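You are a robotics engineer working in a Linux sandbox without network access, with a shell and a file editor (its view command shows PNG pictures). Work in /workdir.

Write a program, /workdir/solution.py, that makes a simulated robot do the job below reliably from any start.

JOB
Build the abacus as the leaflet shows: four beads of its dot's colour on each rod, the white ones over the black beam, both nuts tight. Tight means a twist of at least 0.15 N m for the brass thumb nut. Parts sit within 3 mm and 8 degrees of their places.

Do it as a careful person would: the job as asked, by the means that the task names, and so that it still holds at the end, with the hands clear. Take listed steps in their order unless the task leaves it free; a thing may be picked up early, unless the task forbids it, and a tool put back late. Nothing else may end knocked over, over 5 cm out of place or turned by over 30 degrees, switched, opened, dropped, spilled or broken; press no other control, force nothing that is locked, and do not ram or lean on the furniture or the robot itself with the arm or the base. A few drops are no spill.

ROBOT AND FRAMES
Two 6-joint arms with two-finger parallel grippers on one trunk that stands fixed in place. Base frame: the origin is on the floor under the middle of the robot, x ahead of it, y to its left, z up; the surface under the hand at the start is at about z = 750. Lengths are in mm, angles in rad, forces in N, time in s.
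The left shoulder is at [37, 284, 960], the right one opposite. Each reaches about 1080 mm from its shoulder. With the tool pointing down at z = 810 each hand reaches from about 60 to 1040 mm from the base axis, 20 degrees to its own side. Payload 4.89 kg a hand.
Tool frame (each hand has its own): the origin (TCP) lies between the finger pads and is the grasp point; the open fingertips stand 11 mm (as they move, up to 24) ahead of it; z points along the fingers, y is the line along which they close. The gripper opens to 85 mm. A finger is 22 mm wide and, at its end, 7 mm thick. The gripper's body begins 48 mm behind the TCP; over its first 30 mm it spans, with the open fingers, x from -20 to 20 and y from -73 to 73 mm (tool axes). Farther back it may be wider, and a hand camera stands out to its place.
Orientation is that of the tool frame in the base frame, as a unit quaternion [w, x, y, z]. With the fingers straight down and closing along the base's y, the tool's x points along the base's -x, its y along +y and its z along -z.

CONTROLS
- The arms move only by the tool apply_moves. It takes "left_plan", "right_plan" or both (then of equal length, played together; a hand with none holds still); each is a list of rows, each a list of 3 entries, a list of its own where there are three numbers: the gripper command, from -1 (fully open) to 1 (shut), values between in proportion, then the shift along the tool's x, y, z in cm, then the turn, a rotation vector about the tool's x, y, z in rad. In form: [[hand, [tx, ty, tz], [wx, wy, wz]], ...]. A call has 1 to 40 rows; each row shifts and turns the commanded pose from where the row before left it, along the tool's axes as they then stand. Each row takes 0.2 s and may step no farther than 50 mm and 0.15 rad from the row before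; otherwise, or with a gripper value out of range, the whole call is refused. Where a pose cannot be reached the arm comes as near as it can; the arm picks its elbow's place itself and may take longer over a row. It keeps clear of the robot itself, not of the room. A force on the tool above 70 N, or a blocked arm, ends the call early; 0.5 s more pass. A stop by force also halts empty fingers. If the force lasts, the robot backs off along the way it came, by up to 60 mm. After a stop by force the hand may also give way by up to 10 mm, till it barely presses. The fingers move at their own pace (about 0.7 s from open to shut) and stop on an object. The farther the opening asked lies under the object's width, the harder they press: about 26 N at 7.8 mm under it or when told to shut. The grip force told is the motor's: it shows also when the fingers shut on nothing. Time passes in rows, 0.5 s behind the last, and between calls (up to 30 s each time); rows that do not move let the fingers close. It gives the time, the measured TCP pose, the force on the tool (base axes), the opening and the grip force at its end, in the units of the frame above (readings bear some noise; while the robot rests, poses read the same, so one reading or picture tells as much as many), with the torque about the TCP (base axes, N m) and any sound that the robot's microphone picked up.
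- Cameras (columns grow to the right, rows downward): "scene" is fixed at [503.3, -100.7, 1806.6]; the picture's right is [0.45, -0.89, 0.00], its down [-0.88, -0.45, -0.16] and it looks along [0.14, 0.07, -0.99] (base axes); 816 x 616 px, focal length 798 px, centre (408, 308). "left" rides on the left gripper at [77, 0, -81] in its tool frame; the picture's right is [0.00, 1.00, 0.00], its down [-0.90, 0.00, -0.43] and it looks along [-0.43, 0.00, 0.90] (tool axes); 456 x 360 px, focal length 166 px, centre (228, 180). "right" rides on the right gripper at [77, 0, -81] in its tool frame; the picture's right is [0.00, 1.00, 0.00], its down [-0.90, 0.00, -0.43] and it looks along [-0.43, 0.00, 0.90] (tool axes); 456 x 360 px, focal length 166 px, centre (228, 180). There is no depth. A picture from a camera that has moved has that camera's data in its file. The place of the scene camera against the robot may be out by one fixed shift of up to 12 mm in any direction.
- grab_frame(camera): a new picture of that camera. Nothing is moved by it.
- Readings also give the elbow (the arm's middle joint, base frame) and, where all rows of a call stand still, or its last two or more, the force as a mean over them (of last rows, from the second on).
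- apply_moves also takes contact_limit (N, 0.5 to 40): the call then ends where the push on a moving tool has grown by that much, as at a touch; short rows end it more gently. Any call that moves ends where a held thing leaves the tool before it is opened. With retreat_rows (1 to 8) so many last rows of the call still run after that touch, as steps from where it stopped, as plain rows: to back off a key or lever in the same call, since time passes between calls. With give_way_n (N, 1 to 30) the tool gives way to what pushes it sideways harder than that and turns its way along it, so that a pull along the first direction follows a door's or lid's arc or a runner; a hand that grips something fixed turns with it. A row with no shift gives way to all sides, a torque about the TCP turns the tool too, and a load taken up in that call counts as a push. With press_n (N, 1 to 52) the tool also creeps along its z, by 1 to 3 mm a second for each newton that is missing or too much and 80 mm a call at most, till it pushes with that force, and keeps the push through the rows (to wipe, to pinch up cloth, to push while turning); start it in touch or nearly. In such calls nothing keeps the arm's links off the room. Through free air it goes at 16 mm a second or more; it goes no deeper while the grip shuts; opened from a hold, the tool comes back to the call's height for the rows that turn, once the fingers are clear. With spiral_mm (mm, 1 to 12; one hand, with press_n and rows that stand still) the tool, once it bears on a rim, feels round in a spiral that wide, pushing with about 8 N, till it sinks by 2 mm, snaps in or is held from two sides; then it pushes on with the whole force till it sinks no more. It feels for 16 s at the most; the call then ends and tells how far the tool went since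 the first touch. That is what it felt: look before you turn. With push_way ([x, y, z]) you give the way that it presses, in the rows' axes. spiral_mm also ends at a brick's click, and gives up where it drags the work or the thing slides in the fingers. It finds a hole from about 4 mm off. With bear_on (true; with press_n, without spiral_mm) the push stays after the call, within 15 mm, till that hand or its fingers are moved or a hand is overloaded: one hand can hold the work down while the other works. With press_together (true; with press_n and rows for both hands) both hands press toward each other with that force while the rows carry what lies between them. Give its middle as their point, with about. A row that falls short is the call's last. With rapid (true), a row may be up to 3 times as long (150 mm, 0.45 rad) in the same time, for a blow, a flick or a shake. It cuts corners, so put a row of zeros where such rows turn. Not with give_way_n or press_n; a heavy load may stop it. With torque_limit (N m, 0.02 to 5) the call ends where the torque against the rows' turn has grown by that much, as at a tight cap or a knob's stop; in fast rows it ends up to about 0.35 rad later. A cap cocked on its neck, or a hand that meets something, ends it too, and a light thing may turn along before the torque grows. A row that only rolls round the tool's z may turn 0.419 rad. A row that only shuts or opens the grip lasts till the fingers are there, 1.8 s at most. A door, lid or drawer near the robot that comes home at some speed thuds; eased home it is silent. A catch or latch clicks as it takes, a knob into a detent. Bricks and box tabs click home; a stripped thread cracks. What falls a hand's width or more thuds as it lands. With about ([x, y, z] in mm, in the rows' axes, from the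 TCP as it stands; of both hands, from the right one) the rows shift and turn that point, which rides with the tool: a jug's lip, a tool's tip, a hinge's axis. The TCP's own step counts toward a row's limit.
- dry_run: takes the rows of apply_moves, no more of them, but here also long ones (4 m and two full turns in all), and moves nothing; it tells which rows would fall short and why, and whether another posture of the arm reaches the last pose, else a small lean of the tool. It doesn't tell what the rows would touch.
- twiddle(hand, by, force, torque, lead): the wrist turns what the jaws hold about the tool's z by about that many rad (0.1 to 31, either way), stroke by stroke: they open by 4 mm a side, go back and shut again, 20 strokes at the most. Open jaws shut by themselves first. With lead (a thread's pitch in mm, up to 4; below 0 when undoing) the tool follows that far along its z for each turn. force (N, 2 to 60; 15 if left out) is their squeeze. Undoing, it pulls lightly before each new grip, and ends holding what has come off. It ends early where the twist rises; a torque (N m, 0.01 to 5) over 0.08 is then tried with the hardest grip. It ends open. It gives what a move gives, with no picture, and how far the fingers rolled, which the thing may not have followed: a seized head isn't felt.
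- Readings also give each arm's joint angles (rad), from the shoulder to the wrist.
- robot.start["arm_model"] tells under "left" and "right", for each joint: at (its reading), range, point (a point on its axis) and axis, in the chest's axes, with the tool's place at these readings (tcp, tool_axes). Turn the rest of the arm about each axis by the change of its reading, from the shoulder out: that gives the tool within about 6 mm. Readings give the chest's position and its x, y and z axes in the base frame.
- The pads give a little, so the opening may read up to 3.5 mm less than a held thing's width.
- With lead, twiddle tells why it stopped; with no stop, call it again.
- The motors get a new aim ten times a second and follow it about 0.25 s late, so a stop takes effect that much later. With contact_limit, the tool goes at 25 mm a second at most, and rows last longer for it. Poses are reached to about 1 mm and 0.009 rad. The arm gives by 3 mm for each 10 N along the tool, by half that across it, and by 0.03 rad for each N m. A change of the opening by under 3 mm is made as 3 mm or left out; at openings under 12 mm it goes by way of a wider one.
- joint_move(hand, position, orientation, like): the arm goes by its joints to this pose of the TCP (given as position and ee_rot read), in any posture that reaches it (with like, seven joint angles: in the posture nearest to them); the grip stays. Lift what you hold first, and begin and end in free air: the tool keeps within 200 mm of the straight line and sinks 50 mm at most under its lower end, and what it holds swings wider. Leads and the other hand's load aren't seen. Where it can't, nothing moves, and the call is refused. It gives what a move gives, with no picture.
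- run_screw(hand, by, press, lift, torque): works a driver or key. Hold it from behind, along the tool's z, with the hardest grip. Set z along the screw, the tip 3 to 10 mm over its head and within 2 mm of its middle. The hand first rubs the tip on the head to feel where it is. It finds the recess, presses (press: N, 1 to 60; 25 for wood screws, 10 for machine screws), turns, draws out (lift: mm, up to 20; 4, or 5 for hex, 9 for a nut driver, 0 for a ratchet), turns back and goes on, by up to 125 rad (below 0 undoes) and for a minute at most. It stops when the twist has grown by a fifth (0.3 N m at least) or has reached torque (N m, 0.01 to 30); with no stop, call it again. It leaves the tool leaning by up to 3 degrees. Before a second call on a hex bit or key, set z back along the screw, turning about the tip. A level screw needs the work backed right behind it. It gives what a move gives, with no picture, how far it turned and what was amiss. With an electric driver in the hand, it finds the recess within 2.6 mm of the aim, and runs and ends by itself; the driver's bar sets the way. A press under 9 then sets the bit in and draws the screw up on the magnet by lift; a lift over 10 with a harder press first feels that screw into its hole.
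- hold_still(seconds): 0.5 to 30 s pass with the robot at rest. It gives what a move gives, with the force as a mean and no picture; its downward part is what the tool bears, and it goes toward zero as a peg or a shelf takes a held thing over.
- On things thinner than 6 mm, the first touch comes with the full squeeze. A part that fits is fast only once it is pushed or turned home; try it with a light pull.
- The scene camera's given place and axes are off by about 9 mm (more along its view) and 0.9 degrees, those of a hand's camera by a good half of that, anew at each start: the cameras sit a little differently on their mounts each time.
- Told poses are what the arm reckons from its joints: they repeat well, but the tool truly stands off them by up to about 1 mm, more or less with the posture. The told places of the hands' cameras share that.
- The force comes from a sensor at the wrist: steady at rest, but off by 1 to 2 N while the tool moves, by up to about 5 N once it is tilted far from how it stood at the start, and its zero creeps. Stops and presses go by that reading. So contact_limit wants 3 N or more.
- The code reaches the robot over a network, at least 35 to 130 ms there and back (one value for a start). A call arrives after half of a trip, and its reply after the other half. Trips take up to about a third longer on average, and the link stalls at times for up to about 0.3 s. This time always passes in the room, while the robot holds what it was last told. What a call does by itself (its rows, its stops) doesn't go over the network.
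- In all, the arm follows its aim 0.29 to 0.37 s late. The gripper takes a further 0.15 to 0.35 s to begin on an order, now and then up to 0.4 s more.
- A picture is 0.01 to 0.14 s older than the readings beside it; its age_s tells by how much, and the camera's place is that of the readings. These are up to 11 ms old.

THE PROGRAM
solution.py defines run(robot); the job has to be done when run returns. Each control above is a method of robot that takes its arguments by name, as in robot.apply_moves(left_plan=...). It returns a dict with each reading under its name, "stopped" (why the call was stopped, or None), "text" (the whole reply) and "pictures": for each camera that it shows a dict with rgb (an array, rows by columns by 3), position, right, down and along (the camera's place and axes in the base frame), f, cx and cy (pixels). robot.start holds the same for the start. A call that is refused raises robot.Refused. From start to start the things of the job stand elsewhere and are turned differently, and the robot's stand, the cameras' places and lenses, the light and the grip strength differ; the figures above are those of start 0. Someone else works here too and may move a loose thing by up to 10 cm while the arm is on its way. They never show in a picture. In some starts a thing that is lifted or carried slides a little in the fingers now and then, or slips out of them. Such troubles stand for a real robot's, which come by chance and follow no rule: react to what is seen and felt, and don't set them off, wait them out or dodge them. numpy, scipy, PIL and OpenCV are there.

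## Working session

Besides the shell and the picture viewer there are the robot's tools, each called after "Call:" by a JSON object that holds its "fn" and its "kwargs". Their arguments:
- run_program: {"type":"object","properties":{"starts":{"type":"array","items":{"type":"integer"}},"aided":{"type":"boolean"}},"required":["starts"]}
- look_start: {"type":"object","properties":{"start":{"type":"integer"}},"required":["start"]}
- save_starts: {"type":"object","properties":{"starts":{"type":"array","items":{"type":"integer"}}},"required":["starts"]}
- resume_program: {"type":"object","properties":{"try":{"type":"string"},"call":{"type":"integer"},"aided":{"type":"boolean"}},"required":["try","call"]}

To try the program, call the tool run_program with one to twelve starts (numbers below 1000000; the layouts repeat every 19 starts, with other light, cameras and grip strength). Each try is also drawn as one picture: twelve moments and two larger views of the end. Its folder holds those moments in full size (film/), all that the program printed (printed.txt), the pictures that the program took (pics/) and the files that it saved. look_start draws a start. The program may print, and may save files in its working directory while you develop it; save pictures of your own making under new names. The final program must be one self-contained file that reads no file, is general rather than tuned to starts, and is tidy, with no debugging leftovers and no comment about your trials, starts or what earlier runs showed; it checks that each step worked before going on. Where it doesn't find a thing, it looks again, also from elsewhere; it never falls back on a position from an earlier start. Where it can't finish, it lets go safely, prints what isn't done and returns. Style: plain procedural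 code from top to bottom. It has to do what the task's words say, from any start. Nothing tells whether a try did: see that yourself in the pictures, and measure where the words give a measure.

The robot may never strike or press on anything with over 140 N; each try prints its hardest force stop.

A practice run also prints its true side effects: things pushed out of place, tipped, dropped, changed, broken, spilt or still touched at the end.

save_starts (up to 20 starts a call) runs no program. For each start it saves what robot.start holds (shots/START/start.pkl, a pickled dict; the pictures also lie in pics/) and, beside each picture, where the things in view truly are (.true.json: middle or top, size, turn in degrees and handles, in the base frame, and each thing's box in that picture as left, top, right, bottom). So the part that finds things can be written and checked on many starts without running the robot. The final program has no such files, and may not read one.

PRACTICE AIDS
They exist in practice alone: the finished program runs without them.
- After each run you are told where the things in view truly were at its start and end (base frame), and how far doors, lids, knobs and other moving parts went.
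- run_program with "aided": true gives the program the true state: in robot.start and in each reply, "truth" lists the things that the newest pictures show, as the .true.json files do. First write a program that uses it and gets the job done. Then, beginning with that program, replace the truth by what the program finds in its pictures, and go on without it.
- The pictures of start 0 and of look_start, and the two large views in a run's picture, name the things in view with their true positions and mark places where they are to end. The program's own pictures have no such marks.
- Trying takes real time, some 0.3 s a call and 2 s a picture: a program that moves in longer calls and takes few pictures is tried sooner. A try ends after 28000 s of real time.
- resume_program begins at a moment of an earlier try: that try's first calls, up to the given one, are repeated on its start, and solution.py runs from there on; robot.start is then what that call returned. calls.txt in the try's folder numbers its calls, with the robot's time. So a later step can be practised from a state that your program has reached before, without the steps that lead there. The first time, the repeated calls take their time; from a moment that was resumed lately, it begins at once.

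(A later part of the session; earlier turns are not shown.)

```bash
cd /workdir && cat src/40_motion.py src/50_survey.py
```

```text
# ---------------------------------------------------------------- the arms and the room

def tool(hand):
    w, x, y, z = state["now"][hand + "_ee_rot"]
    place = np.array(state["now"][hand + "_position"], float) + state["offsets"][hand]
    return place, Rotation.from_quat([x, y, z, w]).as_matrix()


def gap(hand):
    return state["now"][hand + "_finger_gap"]


def side(hand):
    return 1 if hand == "left" else -1


def other(hand):
    return "right" if hand == "left" else "left"


def posture(hand, pose):
    """The arm at a pose: how far it is stretched, its last joint's angle and its wrist's place."""
    p, R = pose
    root = state["roots"][hand]
    wrist = p - WRIST * R[:, 2] - root
    bearing = heading(wrist) + side(hand) * np.arcsin(min(134 / np.hypot(*wrist[:2]), 1))
    across = spin(bearing)[:, 1]
    out = unit(np.cross(R[:, 2], across))
    inner = wrist - 100 * out
    stretch = np.linalg.norm(inner - (inner @ across) * across)
    if abs(R[:, 2] @ across) > 0.85:
        stretch = np.inf
    return stretch, np.arctan2(out @ R[:, 1], -out @ R[:, 0]), root + inner, across


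def reaches(hand, pose, spare=0.0):
    stretch, roll = posture(hand, pose)[:2]
    return 260 < stretch < 810 - spare and abs(roll) < 2.85


def finger_tip(opening):
    """How far the fingertips stand ahead of the TCP."""
    return np.interp(opening, (0, 26, 40, 55, 70, 85), (24.0, 23.7, 23.0, 20.8, 17.0, 11.5))


def hand_boxes(opening):
    """The gripper as boxes (low, high) in the tool frame; the fingers' ends come first."""
    half, tip = opening / 2, finger_tip(opening)
    fingers = [((-11, half, tip - 8), (11, half + 7.5, tip)), ((-11, half, tip - 40), (11, half + 14, tip - 8)),
               ((-20, min(half, 14), -60), (20, half + 34, tip - 40))]
    boxes = []
    for low, high in fingers:
        boxes += [(low, high), ((low[0], -high[1], low[2]), (high[0], -low[1], high[2]))]
    return boxes + [((-22, -70, -103), (22, 70, -48)), ((-40, -40, -290), (40, 40, -85)),
                    ((-58, -22, -126), (-35, 22, -85)), ((40, -15, -125), (100, 15, -80))]


def box_points(low, high, step):
    axes = [np.linspace(a, b, int(np.ceil((b - a) / step)) + 1) for a, b in zip(low, high)]
    points = np.stack(np.meshgrid(*axes), -1).reshape(-1, 3)
    return points[np.any((points == low) | (points == high), 1)]


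@functools.lru_cache(None)
def hand_points(opening):
    return np.vstack([box_points(low, high, 8 if k < 4 else 20) for k, (low, high) in enumerate(hand_boxes(opening))])


def distance_to(points, box):
    pose, low, high = box
    local = (points - pose[0]) @ pose[1]
    out = np.maximum(np.array(low) - local, local - np.array(high))
    return np.linalg.norm(np.maximum(out, 0), axis=-1) + np.minimum(out.max(-1), 0)


def clearance(points, boxes):
    """The least distance from the points to any box; below 0 inside one."""
    middle = points.mean(0)
    size = np.linalg.norm(points - middle, axis=1).max()
    least = np.inf
    for box in boxes:
        if distance_to(middle, box) - size < least:
            least = min(least, distance_to(points, box).min())
    return least


def room_for(hand, pose, opening, boxes):
    """How much room the fingers' ends have at a pose, and how much the rest of the hand and wrist."""
    points = hand_points(round(opening))
    ends = points[:, 2] > finger_tip(opening) - 30
    _, _, inner, across = posture(hand, pose)
    links = np.vstack([inner + np.outer(np.arange(-15, 136, 10) * side(hand), across),
                       np.linspace(inner, apply(pose, (0, 0, -WRIST)), 11)])
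    rest = min(clearance(apply(pose, points[~ends]), boxes), clearance(links, boxes) - LINK_RADIUS)
    if state["stand"] is not None:
        body = [(pose, low, high) for low, high in hand_boxes(opening)[4:]]
        rest = min(rest, clearance(apply(state["stand"], UPRIGHTS), body) - 3)
    return clearance(apply(pose, points[ends]), boxes), rest


def lean_and_yaw(hand, pose):
    """An orientation as the lean of the fingers and a yaw that stays within the wrist's range."""
    lean = swing(-UP, pose[1][:, 2])
    yaw = heading((lean.T @ pose[1] @ DOWN)[:, 0])
    middle = heading(posture(hand, pose)[3]) - np.pi / 2
    return np.append(turn_vector(lean)[:2], middle + wrap(yaw - middle))


def oriented(lean_x, lean_y, yaw):
    return turn([lean_x, lean_y, 0]) @ spin(yaw) @ DOWN


def between(hand, a, b, step):
    """Poses from a to b (without a), at most step and 0.12 rad apart."""
    first, last = lean_and_yaw(hand, a), lean_and_yaw(hand, b)
    count = int(np.ceil(max(np.linalg.norm(b[0] - a[0]) / step, np.linalg.norm(last - first) / 0.12, 1)))
    return [(a[0] + (b[0] - a[0]) * t, oriented(*(first + (last - first) * t)))
            for t in np.arange(1, count + 1) / count]


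# ---------------------------------------------------------------- moving

def play(hand, steps, **options):
    """Runs rows (shift in mm, turn) of one hand; tells whether they ran to their end."""
    command = 1 - 2 * state["opening"][hand] / 85
    rows = [[command, [float(v) / 10 for v in shift], [float(v) for v in rotation]] for shift, rotation in steps]
    for first in range(0, len(rows), 40):
        state["now"] = state["robot"].apply_moves(**{hand + "_plan": rows[first:first + 40]}, **options)
        if state["now"]["stopped"]:
            return False
    return True


def follow(hand, poses, **options):
    steps, last = [], tool(hand)
    for pose in poses:
        shift, rotation = chain(invert(last), pose)
        steps.append((shift, turn_vector(rotation)))
        last = pose
    return play(hand, steps, **options)


def glide(hand, goal, step=30.0, **options):
    return follow(hand, between(hand, tool(hand), goal, step), **options)


def shift_to(hand, place, step=30.0, **options):
    """A straight shift in whole mm along the tool's axes, which the arm makes exactly."""
    shift = np.round(apply(invert(tool(hand)), place))
    count = int(np.ceil(np.linalg.norm(shift) / step))
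    return count == 0 or play(hand, [(shift / count, np.zeros(3))] * count, **options)


def settle(hand, goal):
    """Brings the tool to a pose close by, as exactly as the arm's smallest steps allow."""
    for _ in range(2):
        rotation = np.round(turn_vector(tool(hand)[1].T @ goal[1]) / TURN_STEP) * TURN_STEP
        if np.linalg.norm(rotation) > 0.1:
            glide(hand, goal)
        elif rotation.any():
            play(hand, [(np.zeros(3), rotation)])
    shift_to(hand, goal[0])


def set_fingers(hand, opening):
    state["opening"][hand] = opening
    for _ in range(3):
        before = gap(hand)
        play(hand, [(np.zeros(3), np.zeros(3))])
        if abs(gap(hand) - opening) < 2 or (opening == 0 and abs(gap(hand) - before) < 0.5):
            return


def low_routes(start, goal, held):
    """Ways that carry a thing close over the board and climb only near their upper end."""
    low, high = sorted((start, goal), key=lambda pose: pose[0][2])
    level = low[0][2] + max(CARRY_Z - apply(low, held["grip"][0])[2], 0)
    if high[0][2] - level < 50:
        return
    top = np.append(high[0][:2], level)
    feet = [top + r * spin(k * np.pi / 6)[:, 0] for r in (75, 110, 150, 200, 260) for k in range(12)]
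    for foot in sorted(feet, key=lambda foot: np.linalg.norm(foot - top) + 0.15 * np.linalg.norm(foot - low[0])
                       - 0.7 * min(edge_distance(foot), 130)):
        for over in (0, 25) if edge_distance(foot) > 25 else ():
            stops = [low, (foot, low[1]), (np.append(foot[:2], high[0][2] + over), high[1]), shifted(high, UP * over), high]
            yield stops if low is start else stops[::-1]


def high_routes(hand, start, goal):
    """The straight way, then ways that rise ever higher and draw in toward the shoulder."""
    def raised(pose, z, back):
        inward = unit((state["roots"][hand] - pose[0]) * (1, 1, 0))
        return shifted(pose, UP * max(z - pose[0][2], 0) + back * inward)

    yield [start, goal]
    for back, z in itertools.product((0, 70, 140), (860, 910, 960, 1000, 1050)):
        yield [start, raised(start, z, back), raised(goal, z, back), goal]


def poses_along(hand, stops, step):
    legs = [(a, b) for a, b in zip(stops, stops[1:])
            if np.linalg.norm(a[0] - b[0]) > 0.5 or np.abs(a[1] - b[1]).max() > 0.005]
    return [pose for a, b in legs for pose in between(hand, a, b, step)]


def travel(hand, goal):
    """Takes the hand, and what it holds, to a pose by a way that keeps clear; tells whether it got there."""
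    start, boxes, held = tool(hand), obstacles(hand), state["held"][hand]
    load = held and apply(held["grip"], box_points(*EXTENTS[held["kind"]], 6))

    def room(pose):
        if not reaches(hand, pose, -4):
            return -99.0
        return min(*room_for(hand, pose, gap(hand), boxes), clearance(apply(pose, load), boxes) if held else np.inf)

    def margin(stops, least):
        worst = np.inf
        for pose in stops[1:-1] + poses_along(hand, stops, 15):
            wanted = min([18.0 if held else 25.0] + [free + 0.15 * np.linalg.norm(pose[0] - end) for end, free in ends])
            worst = min(worst, room(pose) - wanted)
            if worst < least:
                break
        return worst

    ends = [(start[0], room(start) - 2), (goal[0], room(goal) - 2)]
    route = next((stops for stops in (low_routes(start, goal, held) if held else ()) if margin(stops, 0) >= 0), None)
    best = 0 if route else -12
    for stops in high_routes(hand, start, goal):
        if best >= 0:
            break
        best, route = max((best, route), (margin(stops, best), stops), key=lambda option: option[0])
    if route is None or not follow(hand, poses_along(hand, route, 25 if held else 40)):
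        return False
    if 2.5 < np.linalg.norm(tool(hand)[0] - goal[0]) < 15:
        glide(hand, goal)
    return np.linalg.norm(tool(hand)[0] - goal[0]) < 5


def rest_pose(hand):
    return np.array([300.0, 430.0 * side(hand), 1050.0]), DOWN


def parked(hand):
    return np.linalg.norm(tool(hand)[0] - rest_pose(hand)[0]) < 10


def park(hand):
    if not parked(hand):
        travel(hand, rest_pose(hand))


def look(camera):
    """A new picture. A hand's camera is placed so that it agrees with the arm's own readings."""
    picture = state["robot"].grab_frame(camera=camera)["pictures"][camera]
    offset, screens = np.zeros(3), []
    if camera in HANDS:
        state["discords"][camera].append(apply(tool(camera), CAMERA) - state["offsets"][camera] - picture["position"])
        offset = state["offsets"][camera] + np.mean(state["discords"][camera], 0)
        screens = [(tool(camera), np.array(low) - 1, np.array(high) + 1) for low, high in hand_boxes(gap(camera))[:7]]
    return dict(make_view(picture, offset, state["mounts"][camera]), screens=screens,
                tools={hand: tool(hand) for hand in HANDS})


# ---------------------------------------------------------------- the room

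def place_on_stand(y, z):
    return chain(state["stand"], (np.array([0.0, y, z]), np.eye(3)))


def fitted_boxes():
    return [(place_on_stand(y, z), *EXTENTS[kind]) for kind, y, z in state["fitted"]]


def stand_boxes():
    """The stand, its plate first, and all that is fitted to it."""
    if state["stand"] is None:
        return []
    boxes = [((-PLATE[0], -PLATE[1], -PLATE[2]), (PLATE[0], PLATE[1], 0))]
    boxes += [((-2, y - 2, 0), (2, y + 2, ROD_TOP)) for y in RODS]
    for y, (r, top) in itertools.product(POSTS, ((8, SHOULDER), (5.5, POST_TOP), (3, STUD_TOP))):
        boxes.append(((-r, y - r, 0), (r, y + r, top)))
    return [(state["stand"], low, high) for low, high in boxes] + fitted_boxes()


def thing_box(thing):
    return (thing["pose"], *EXTENTS[thing["kind"]])


def leaflet_box():
    """The leaflet leans back, close behind the board."""
    foot = chain(state["board"], (np.array([BOARD[1][0] + 30, 0, 0]), turn([0, 0.5, 0])))
    return foot, (0, -300, -20), (100, 300, 310)


def fixtures(but=None):
    """Boxes round the table and all that stands or lies on it, but for one thing."""
    boxes = [((np.zeros(3), np.eye(3)), (0, -2000, 0), (2000, 2000, TABLE_Z))] + stand_boxes()
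    if state["board"] is not None:
        boxes += [(state["board"], low, high) for low, high in (BOARD,) + RESTS] + [leaflet_box()]
    return boxes + [thing_box(thing) for thing in state["things"]
                    if but is None or np.linalg.norm(thing["pose"][0] - but["pose"][0]) > 6]


def obstacles(hand):
    """Boxes round all that a hand has to keep clear of, the other hand included."""
    return fixtures() + [(tool(other(hand)), low, high) for low, high in hand_boxes(gap(other(hand)))]


def edge_distance(place):
    """How far inside the board's edge a place lies."""
    return np.min(np.array(BOARD[1][:2]) - np.abs(apply(invert(state["board"]), place)[:2]))


def floor_at(place):
    """The height of what lies under a place: the stand's plate, the board or the table."""
    if np.all(np.abs(apply(invert(state["stand"]), place)[:2]) < PLATE[:2]):
        return PLATE_Z
    return BOARD_Z if edge_distance(place) > 0 else TABLE_Z


def leaning(yaw, lean):
    """The tool turned by yaw and leaning about its closing line; a lean over 0 lowers the camera."""
    return spin(yaw) @ DOWN @ turn([0, -lean, 0])


def view_from(hand, target, distance, yaw=0.0, lean=0.0, in_open=False):
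    """Takes the hand's camera to a view of the target, near the wanted yaw and lean, and looks."""
    boxes, screens = obstacles(hand), stand_boxes() if in_open else []
    turns = itertools.product(np.radians(np.arange(-135, 136, 15)), np.radians(np.arange(0, 51, 10)))
    for a, b in sorted(turns, key=lambda t: np.hypot(t[0] - yaw, 2 * (t[1] - lean))):
        R = leaning(a, b)
        eye = target - distance * R @ unit(np.array([-0.15, 0, 1]))
        pose = (eye - R @ CAMERA, R)
        if not reaches(hand, pose, 5) or screened(eye, target + circle(12, 0), screens).mean() > 0.3:
            continue
        if min(room_for(hand, pose, gap(hand), boxes)) > 25:
            return look(hand) if travel(hand, pose) else None
    return None


# ---------------------------------------------------------------- the stand and the cameras

def among_parts(view):
    """The view with the fitted parts and the held things marked as hiding what is behind them."""
    held = [(chain(view["tools"][hand], state["held"][hand]["grip"]), *EXTENTS[state["held"][hand]["kind"]])
            for hand in HANDS if state["held"][hand]]
    return dict(view, screens=view["screens"] + fitted_boxes() + held)


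def sight_stand(view, low, high):
    """The stand as one picture shows it, whatever the camera's errors are; or None."""
    best, result = 0.35, None
    for guess, colours in spot_stand(view, low, high):
        screens = [(chain(guess, (np.array([0, y, z]), np.eye(3))), *EXTENTS[kind]) for kind, y, z in state["fitted"]]
        pose, share = fit_pose([dict(view, screens=view["screens"] + screens)], guess, SHAPES["stand"],
                               (8, 8, 8, 0.03, 0.03, 0.05), (4, 3, 3, 2, 1.5, 1))
        if share > best and state["colours"] in (None, colours):
            best, result = share, (pose, colours)
    return result


def upright(pose):
    return np.append(pose[0][:2], PLATE_Z), spin(heading(pose[1][:, 0]))


def track_stand(views):
    """Measures the stand again, also where it has been moved; tells whether it was seen."""
    for attempt in range(3):
        if attempt == 2:
            found = sight_stand(views[-1], state["stand"][0][:2] - 220, state["stand"][0][:2] + 220)
            if found is None:
                return False
            state["stand"] = upright(found[0])
        pose, share = fit_pose([among_parts(view) for view in views], upright(state["stand"]), SHAPES["stand"],
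                               (8, 8, 0.3, 1e-4, 1e-4, 0.1), ((3, 2, 1.5, 1), (8, 6, 4, 3, 2, 1.5, 1))[attempt % 2])
        if share > 0.45:
            state["stand"] = pose
            return True
    return False


def calibrate(hand):
    """Finds how the hand's camera sits, from pictures of the stand from several sides."""
    views, poses = [], []
    for yaw, lean, distance in ((0, 10, 310), (50, 10, 270), (35, 40, 220), (0, 50, 210), (-35, 40, 220),
                                (-50, 10, 270), (-90, 0, 280), (-20, 30, 250), (20, 30, 250), (90, 0, 280)):
        view = view_from(hand, state["stand"][0], distance, np.radians(yaw), np.radians(lean))
        found = view and sight_stand(view, state["stand"][0][:2] - 190, state["stand"][0][:2] + 190)
        if not found:
            continue
        if poses and np.linalg.norm(found[0][0] - poses[-1][0]) > 25:
            views, poses = [], []
        views.append(view)
        poses.append(found[0])
        state["stand"] = upright(found[0])
        if len(views) == 7:
            break
    if len(views) < 4:
        return []

    def arrange(x):
        return [(remount(view, x), (state["stand"][0] + x[6:9], spin(x[9]) @ state["stand"][1])) for view in views]

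    marks = corners((-30, -90, 0), (30, 90, 60))
    spread = np.array([5, 5, 10, 0.012, 0.012, 0.012, 10, 10, 2, 0.05])
    rough = least_squares(lambda x: np.concatenate(
        [(project(moved, apply(stand, marks)) - project(view, apply(pose, marks))).ravel()
         for (moved, stand), view, pose in zip(arrange(x), views, poses)] + [x / spread]),
        np.zeros(10), loss="soft_l1", x_scale=spread).x
    x, share = fit(lambda x: arrange(rough + x), spread, SHAPES["stand"], (2, 1.5, 1, 1))
    if share < 0.45:
        return []
    pairs = arrange(rough + x)
    state["mounts"][hand] = (rough + x)[:6]
    state["offsets"][hand] += UP * (PLATE_Z - pairs[0][1][0][2])
    state["stand"] = upright(pairs[0][1])
    return [view for view, _ in pairs]


def board_behind(stand):
    """Where the board is to be sought: the stand is set out at the middle of its far half."""
    return chain(stand, (np.array([-60.0, 0, -PLATE[2]]), np.eye(3)))


def calibrate_scene(view):
    """Corrects the scene camera by the stand and the board, which the hands have measured."""
    found = sight_stand(view, state["stand"][0][:2] - 120, state["stand"][0][:2] + 120)
    if found is None:
        return
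    start = np.append((state["stand"][0] - found[0][0]) @ view["pose"][1], np.zeros(3))
    shape = SHAPES["stand"] + [piece(apply(chain(invert(state["stand"]), state["board"]), corners(*BOARD)))]
    pivot = apply(invert(view["pose"]), state["stand"][0])

    def mount(x):
        return start + np.append(x[:3] + pivot - turn(x[3:]) @ pivot, x[3:])

    x, share = fit(lambda x: [(remount(view, mount(x)), state["stand"])], (3, 3, 12, 0.01, 0.01, 0.015),
                   shape, (5, 4, 3, 2, 1.5, 1))
    state["mounts"]["scene"] = mount(x) if share > 0.3 else start


def find_stand():
    """The stand from the scene picture, else from the hands' pictures of the table."""
    for hand in HANDS:
        park(hand)
    found = sight_stand(look("scene"), (400, -500), (1150, 500))
    for hand, x, y in itertools.product(HANDS, (600, 800), (250, 0)):
        if found is None:
            park(other(hand))
            target = np.array([x, y * side(hand), BOARD_Z])
            view = view_from(hand, target, 380)
            found = view and sight_stand(view, target[:2] - 300, target[:2] + 300)
    if not found:
        raise GiveUp("the stand is nowhere to be seen")
    state["stand"], state["colours"] = upright(found[0]), found[1]


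def get_bearings():
    """Finds the stand and the board, and how all three cameras sit."""
    find_stand()
    state["board"] = board_behind(state["stand"])
    first, views = state["board"], []
    for hand in HANDS:
        for attempt in range(3):
            taken = calibrate(hand)
            if taken:
                break
            find_stand()
        else:
            raise GiveUp("the %s hand's camera does not make out the stand" % hand)
        views += [dict(view, screens=view["screens"] + stand_boxes()) for view in taken]
        park(hand)
    state["board"] = max((fit_pose(views, guess, SHAPES["board"], (30, 30, 0.05, 1e-4, 1e-4, 0.05), (8, 6, 4, 3, 2, 1))
                          for guess in (board_behind(state["stand"]), first)), key=lambda result: result[1])[0]
    calibrate_scene(look("scene"))
```

```bash
cd /workdir && cat src/55_measure.py src/60_handle.py
```

```text
# ---------------------------------------------------------------- the loose things

def at_height(view, place, z):
    """The point at height z on the camera's ray through a place."""
    eye = view["pose"][0]
    return eye + (place - eye) * (z - eye[2]) / (place[2] - eye[2])


def colour_at(view, place):
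    red, yellow, _ = np.median(tones_at(view, place + np.vstack([circle(5, 5), circle(8, 3)])), 0)
    if red + yellow < -0.55:
        return "blue"
    if red > 0.55 and red > yellow:
        return "red"
    if yellow > 0.55:
        return "yellow"
    return "white" if max(abs(red), abs(yellow)) < 0.35 else None


def hole_depth(view, pose, z):
    """How much darker than its rim a face is about its middle; 0 where it is turned away."""
    if unit(apply(invert(pose), view["pose"][0]))[2] * np.sign(z) < 0.35:
        return 0.0
    middle = np.vstack([circle(r, z) for r in (0.5, 1.5, 2.5, 3.5)])
    return np.median(tones_at(view, apply(pose, circle(6.5, z)))[:, 2]) - tones_at(view, apply(pose, middle))[:, 2].min()


def measure_round(views, kind, place, quickly=False):
    """The pose of a bead or nut that the last view shows about there, and how well it fits."""
    shape, (low, high) = SHAPES[kind], EXTENTS[kind]
    rests = [(-low[2], np.eye(3))] + [(high[2], DOWN)] * (kind == "nut")
    results = []
    for floor, (lift, R) in itertools.product((PLATE_Z, BOARD_Z, TABLE_Z), rests):
        start = at_height(views[-1], place, floor + lift)
        if floor == floor_at(start) or floor == BOARD_Z and abs(edge_distance(start)) < 12:
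            pose, share = fit_pose(views, (start, R), shape, (4, 4, 0.3, 0.01, 0.01, 1e-4), (4, 3, 2, 1.5, 1))
            results.append((share + (0.06 if quickly or len(views) > 1 else 0.12) * R[2, 2], pose))
    if not results or not quickly and (max(share for share, _ in results) < 0.66 or abs(edge_distance(place)) < 22):
        tries = []
        place = at_height(views[-1], place, floor_at(at_height(views[-1], place, PLATE_Z + 12)) + 12)
        for tilt, count in ((0.35, 6), (0.75, 8), (1.15, 10), (np.pi / 2, 12)):
            for way in np.arange(count) * 2 * np.pi / count:
                start = (place, spin(way) @ turn([0, tilt, 0]))
                tries.append(fit_pose(views, start, shape, (4, 4, 3, 0.15, 0.15, 0.15), (3, 2, 1.5))[::-1])
        for _, start in sorted(tries, key=lambda result: -result[0])[:5]:
            results.append(fit_pose(views, start, shape, (3, 3, 2, 0.2, 0.2, 0.2), (2, 1.5, 1, 1))[::-1])
    share, (p, R) = max(results, key=lambda result: result[0])
    axis = -R[:, 2] if kind == "bead" and R[2, 2] < 0 else R[:, 2]
    return (p, swing(UP, axis)), share


def identify(views, place, quickly=False):
    """The bead or nut about there: its kind, colour and pose, and how sure that is."""
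    view, colour = views[-1], colour_at(views[-1], place)
    kinds, options = ("bead",), []
    if colour == "yellow":
        kinds = ("nut",) if any(fitted[0] == "beam" for fitted in state["fitted"]) else ("bead", "nut")
    for kind in kinds:
        pose, share = measure_round(views, kind, place, quickly)
        hole = np.clip(max(hole_depth(view, pose, z) for z in ((8, -8) if kind == "bead" else (5.5,))) - 0.3, 0, 0.5)
        options.append({"kind": kind, "colour": colour if kind == "bead" else None, "pose": pose,
                        "sure": share + (0.2 * hole - 0.06 if kind == "bead" else -0.4 * hole)})
    return max(options, key=lambda thing: thing["sure"])


def measure_bar(views, kind, pose, alongs=(0,)):
    """The bar that lies about there, as a thing."""
    shape, tries = SHAPES[kind], []
    for along, roll in itertools.product(alongs, (0, -0.4, 0.4) if len(alongs) > 1 else np.linspace(-0.4, 0.4, 7)):
        start = chain(pose, (np.array([0, along, 0]), turn([0, roll, 0])))
        tries.append(fit_pose(views, start, shape, (6, 6, 5, 0.1, 0.1, 0.1), (6, 4, 3, 2))[::-1])
    results = [fit_pose(views, start, shape, (4, 4, 4, 0.2, 0.2, 0.2), (3, 2, 1.5, 1))
               for _, start in sorted(tries, key=lambda result: -result[0])[:3]]
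    pose, share = max(results, key=lambda result: result[1] - (result[0][1][2, 2] < 0.75))
    return {"kind": kind, "colour": None, "pose": pose, "sure": share - 0.3 * (pose[1][2, 2] < 0.75)}


def loose_things(view, low, high, on_plate=False):
    """What a picture shows lying between two corners: round the stand, or else on its plate."""
    plate, *frame = stand_boxes()
    view, found = dict(view, screens=view["screens"] + frame + [leaflet_box()]), []
    for kind in BARS:
        if not on_plate and all(fitted[0] != kind for fitted in state["fitted"]):
            bars = [(score, measure_bar([view], kind, pose, range(-27, 28, 9)))
                    for score, pose in spot_bars(view, low, high, kind)]
            bars = [dict(bar, sure=bar["sure"] + score) for score, bar in bars
                    if bar["sure"] > 0.4 and distance_to(bar["pose"][0], plate) > 8]
            found += sorted(bars, key=lambda bar: -bar["sure"])[:1]
    taken = [thing_box(bar) for bar in found if bar["sure"] > 0.8] + [plate] * (not on_plate)
    for score, place in spot_round(view, low, high):
        if clearance(place[None], taken) > 3 and screened(view["pose"][0], place[None], [plate])[0] == on_plate:
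            thing = identify([view], place, quickly=not on_plate)
            if on_plate:
                thing["sure"] *= clearance(thing["pose"][0][None], frame) > 7
            else:
                thing["sure"] += 0.15 if thing["colour"] == "white" else 0.5 * min(score, 0.6)
            if thing["sure"] > 0.5 and (thing["colour"] or thing["kind"] == "nut"):
                thing["sure"] += min(edge_distance(place) + 70, 0) / 200 + 0.1 * on_plate
                found.append(thing)
    return found


def survey():
    """Lists the loose things anew from the scene picture, with both hands out of the way."""
    for hand in HANDS:
        park(hand)
    view = look("scene")
    if not track_stand([view]):
        find_stand()
    middle = state["board"][0][:2]
    state["things"] = loose_things(view, middle - (250, 520), middle + (200, 520))


def search(wanted):
    """Goes round the stand and over the table with the hands' cameras till a wanted thing shows up."""
    round_stand = [(apply(state["stand"], (0, y, 0)), 240, yaw, lean)
                   for y, yaw, lean in ((0, 0, 0.5), (40, -1.3, 0.3), (-40, 1.3, 0.3))]
    over_table = [(apply(state["board"], (x, y, 0)), 300, -0.6 * np.sign(y) * (x > 0), 0)
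                  for x, y in ((-90, -130), (-90, -380), (110, -380), (110, -130),
                               (110, 130), (110, 380), (-90, 380), (-90, 130))]
    for index, (target, distance, yaw, lean) in enumerate(round_stand + over_table):
        hand = "left" if target[1] > state["stand"][0][1] + 1 else "right"
        park(other(hand))
        view = view_from(hand, target, distance, yaw, lean)
        for on_plate in (False, True)[:1 + (index < len(round_stand))] if view else ():
            for thing in filter(wanted, loose_things(view, target[:2] - 170, target[:2] + 170, on_plate)):
                forget(thing["pose"][0], 12)
                state["things"].append(thing)
        if any(map(wanted, state["things"])):
            return


def forget(place, reach):
    state["things"] = [thing for thing in state["things"] if np.linalg.norm(thing["pose"][0] - place) > reach]


def remeasure(thing, views):
    """Measures a listed thing in pictures from close by; tells whether it is there."""
    views = [dict(view, screens=view["screens"] + stand_boxes()[1:]) for view in views]
    place = thing["pose"][0]
    if thing["kind"] in BARS:
        found = measure_bar(views, thing["kind"], thing["pose"], range(-45, 46, 9) if len(views) == 1 else (0,))
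    else:
        found = identify(views, place)
        if found["sure"] < 0.6:
            spots = spot_round(views[-1], place[:2] - 45, place[:2] + 45)
            others = [identify(views, spot) for _, spot in spots if np.linalg.norm((spot - place)[:2]) < 18]
            found = max([found] + others, key=lambda option: option["sure"])
    astray = thing["kind"] not in BARS and edge_distance(place) < -45
    if found["sure"] < (0.27 if len(views) > 1 else 0.5 if astray else 0.35):
        return False
    thing.update(found, sure=thing["sure"])
    return True


# ---------------------------------------------------------------- taking and laying down

def holding(lean, x, z, roll=0.0):
    """The pose in the tool frame of a thing that is held with this lean and roll, at x and z."""
    return np.array([x, 0.0, z]), turn([roll, 0, 0]) @ turn([0, lean, 0]) @ DOWN @ spin(np.pi / 2)


def lean_of(grip):
    return np.arctan2(-grip[1][0, 2], -grip[1][2, 2])


def yaws_of(kind):
    return (0, np.pi) if kind in BARS else np.arange(24) * np.pi / 12


def effort(hand, pose):
    """A cost for a turned, leaning or stretched arm."""
    return (0.25 * abs(lean_and_yaw(hand, pose)[2]) + angle_between(pose[1][:, 2], -UP)
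            + max(posture(hand, pose)[0] - 780, 0) / 60)


def hand_beside(y):
    """The hand on the side of this post."""
    return "left" if state["stand"][1][1, 1] * y > 0 else "right"


def tool_poses(hand, grip, target, yaws, rise, spare=0.0):
    """The tool poses in reach that have the held thing at the target, the easiest first."""
    poses = [chain((target[0], target[1] @ spin(yaw)), invert(grip)) for yaw in yaws]
    poses = [pose for pose in poses if reaches(hand, pose, spare) and reaches(hand, shifted(pose, UP * rise), spare)]
    return sorted(poses, key=lambda pose: effort(hand, pose))


def over_place(hand, part, grip, boxes, spare=0.0):
    """The tool pose in which the held part is just clear over its rod or studs; or None."""
    kind, y, _ = part
    if kind == "nut" and (hand != hand_beside(y) or abs(lean_of(grip)) > 0.06):
        return None
    for pose in tool_poses(hand, grip, place_on_stand(y, HOVER[kind]), yaws_of(kind), 15, spare):
        lowered = shifted(pose, UP * (RELEASE[kind] - HOVER[kind]))
        if min(room_for(hand, lowered, OPEN, boxes)) > (2.5 if kind == "bead" else -3):
            return pose
    return None


def plan_grasp(hand, thing, part, shunned):
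    """The best way to take a thing: (cost, tool pose, grip, whether it can go straight to its place)."""
    kind, boxes = thing["kind"], fixtures(thing)
    leans = (0, 10, -10, 20, -20) if kind in BARS else (0, 8, -8, 16, -16, 25, -25, 35, -35, 45, -45)
    if thing["pose"][1][2, 2] < -0.5:
        leans = (135, -135)
    options = []
    for lean in np.radians(leans):
        direct = part is not None and over_place(hand, part, holding(lean, 0, 18), boxes, 10) is not None
        for roll in (0, 0.15, -0.15, 0.3, -0.3) if kind in BARS else (0,):
            for pose in tool_poses(hand, holding(lean, 0, 18, roll), thing["pose"], yaws_of(kind), RISE):
                if pose[1][2, 2] < -0.62 and all(np.linalg.norm(turn_vector(pose[1].T @ R)) > 0.3 for R in shunned):
                    cost = effort(hand, pose) + 0.5 * abs(lean) + 2 * abs(pose[1][2, 1]) + 6 * abs(roll)
                    options.append((cost + 4 * (not direct), pose, lean, roll, direct))
    best = (np.inf, None, None, False)
    for cost, pose, lean, roll, direct in sorted(options, key=lambda option: option[0]):
        if cost >= best[0]:
            break
        low_side = 0 if kind == "nut" and direct else -6 * np.sign(pose[1][2, 0])
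        for x, depth in ((0, 6), (0, 5), (low_side, 5), (low_side, 4), (0, 4), (low_side, 3), (0, 3), (0, 2), (0, 1)):
            grip = holding(lean, x, finger_tip(26) - depth + (1.5 if kind in BARS else 0), roll)
            grasp = (thing["pose"][0] - pose[1] @ grip[0], pose[1])
            ends, rest = room_for(hand, grasp, OPEN, boxes)
            if rest < 4:
                break
            if ends > 2.2:
                beside = min(room_for(hand, shifted(grasp, UP * 6), OPEN, boxes))
                total = cost + 0.02 * (6 - depth) ** 3 + 0.25 * max(7 - beside, 0) + 0.08 * max(14 - rest, 0)
                best = min(best, (total, grasp, grip, direct), key=lambda option: option[0])
                break
    return best


def feel_down(hand, place, step=3.0, limit=4.0):
    """Moves slowly to a place and stops at a touch; gives how far short it stopped."""
    shift_to(hand, place, step, contact_limit=limit)
    return np.linalg.norm(tool(hand)[0] - place)


def rise(hand, by, step=15.0):
    return shift_to(hand, tool(hand)[0] + UP * by, step)


def holds(hand):
    """Whether the fingers still have a thing between them; if it has gone, they open."""
    if state["held"][hand] and not 17 < gap(hand) < 29:
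        let_go(hand)
    return state["held"][hand] is not None


def let_go(hand):
    set_fingers(hand, OPEN)
    state["held"][hand] = None


def sort_of(thing):
    return thing["kind"], thing["colour"]


def take(thing, wanted, part):
    """Picks a thing up, after a look from above and one from close by. Gives the hand, or None."""
    shunned = thing.setdefault("shunned", [])
    costs = {hand: plan_grasp(hand, thing, part, shunned)[0] - 0.002 * side(hand) * thing["pose"][0][1]
             + 0.5 * parked(hand) for hand in HANDS}
    hand = min(HANDS, key=lambda h: min(costs[h], 50 - 0.001 * side(h) * thing["pose"][0][1]))
    park(other(hand))
    set_fingers(hand, OPEN)
    views = [view_from(hand, thing["pose"][0], 280, in_open=True) or view_from(hand, thing["pose"][0], 330)]
    if views[0] is None:
        return None
    if seen(views[0], apply(state["stand"], circle(40, 0))).mean() > 0.8 and not track_stand(views):
        return None
    for attempt in range(5):
        if not remeasure(thing, views) or sort_of(thing) != wanted:
            return None
        _, grasp, grip, direct = plan_grasp(hand, thing, part, shunned)
        if grasp is None:
            shunned.clear()
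            return None
        hover = shifted(grasp, UP * RISE)
        if attempt and (attempt > 2 or np.linalg.norm(tool(hand)[0] - hover[0]) < 8):
            break
        if not travel(hand, hover):
            return None
        views = views[:1] + [look(hand)]
    travel(hand, hover)
    settle(hand, hover)
    short = feel_down(hand, grasp[0])
    if short > 3:
        shunned.append(grasp[1])
        rise(hand, RISE - short)
        return None
    shift_to(hand, np.append(grasp[0][:2], tool(hand)[0][2] + bool(state["now"]["stopped"])))
    place, axes = chain(invert(tool(hand)), thing["pose"])
    state["held"][hand] = {"kind": thing["kind"], "colour": thing["colour"], "direct": direct,
                           "grip": holding(lean_of((place, axes)), place[0], place[2])}
    set_fingers(hand, 0)
    gripped = holds(hand)
    rise(hand, RISE, 8)
    if not (gripped and holds(hand)):
        return None
    forget(thing["pose"][0], 0)
    return hand


def measure_grip(hand, view):
    """Measures how the thing lies in the fingers; tells whether it could be made out."""
    held = state["held"][hand]
    bar = held["kind"] in BARS

    def fit_from(grip, slack):
        spread = (slack, 0.4, slack, slack / (25 if bar else 60), slack / 20, 0.005)
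        x, share = fit(lambda x: [(view, chain(view["tools"][hand], nudged(grip, x)))], spread, SHAPES[held["kind"]],
                       (6, 4, 3, 2, 1.5, 1) if bar else (3, 2, 1.5, 1))
        return share, nudged(grip, x)

    best = fit_from(held["grip"], 0.5)
    if bar or best[0] < 0.5 or np.linalg.norm(best[1][0] - held["grip"][0]) > 1.2:
        leans = (0, -0.08, 0.08, -0.16, 0.16) if bar else (0, -0.25, 0.25)
        for lean, x, z, roll in itertools.product(leans, (0, -5, 5), (0, -3, 4), (0, -0.2, 0.2) if bar else (0,)):
            start = nudged(held["grip"], np.array([x, 0, z, roll, lean, 0]))
            best = max(best, fit_from(start, 3.0), key=lambda result: result[0])
            if best[0] > 0.72:
                break
        best = fit_from(best[1], 3.0)
    if best[0] > 0.35:
        held["grip"] = best[1]
    return best[0] > 0.35


def lay_down(hand, keep_off=()):
    """Lays the held thing flat on a free spot of the board that both hands reach well."""
    measure_grip(hand, look(hand))
    held, boxes = state["held"][hand], obstacles(hand)
    kind, lean = held["kind"], lean_of(held["grip"])
    flat = np.eye(3) if abs(lean) < 1.2 else holding(lean, 0, 0)[1].T @ holding(lean - np.sign(lean) * np.pi / 2, 0, 0)[1]
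    grip = (held["grip"][0], held["grip"][1] @ flat)
    load = apply(held["grip"], box_points(*EXTENTS[kind], 6))
    spots = apply(state["board"], [(x, y, 0) for x in range(-120, 121, 20) for y in range(-270, 271, 20)])
    others = stand_boxes() + [thing_box(thing) for thing in state["things"]] + list(keep_off)
    room = np.min([distance_to(spots, box) for box in others + [(state["board"], *rest) for rest in RESTS]], 0)
    far = np.max([np.linalg.norm((spots - state["roots"][h])[:, :2], axis=1) for h in HANDS], 0)
    costs = (3 * np.maximum(60 - room, 0) + np.maximum(far - 860, 0)
             + 0.1 * np.linalg.norm(spots - tool(hand)[0], axis=1))
    for spot in spots[np.argsort(costs)[:120]]:
        for pose in tool_poses(hand, grip, (spot, np.eye(3)), np.arange(12) * np.pi / 6, RISE + 15):
            lowest = np.vstack([apply(pose, load) + UP * 0.5, apply(pose, hand_points(26))])[:, 2].min()
            pose = shifted(pose, UP * (BOARD_Z + 1.5 - lowest))
            above = shifted(pose, UP * 6)
            if min(*room_for(hand, above, OPEN, boxes), clearance(apply(above, load), boxes + list(keep_off))) < 6:
                continue
            if travel(hand, shifted(pose, UP * RISE)):
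                feel_down(hand, pose[0])
                let_go(hand)
                state["things"].append({"kind": kind, "colour": held["colour"], "sure": 2.0,
                                        "pose": chain(tool(hand), held["grip"])})
                rise(hand, RISE)
            if not holds(hand):
                return
    raise GiveUp("no room to lay the %s down" % kind)
```

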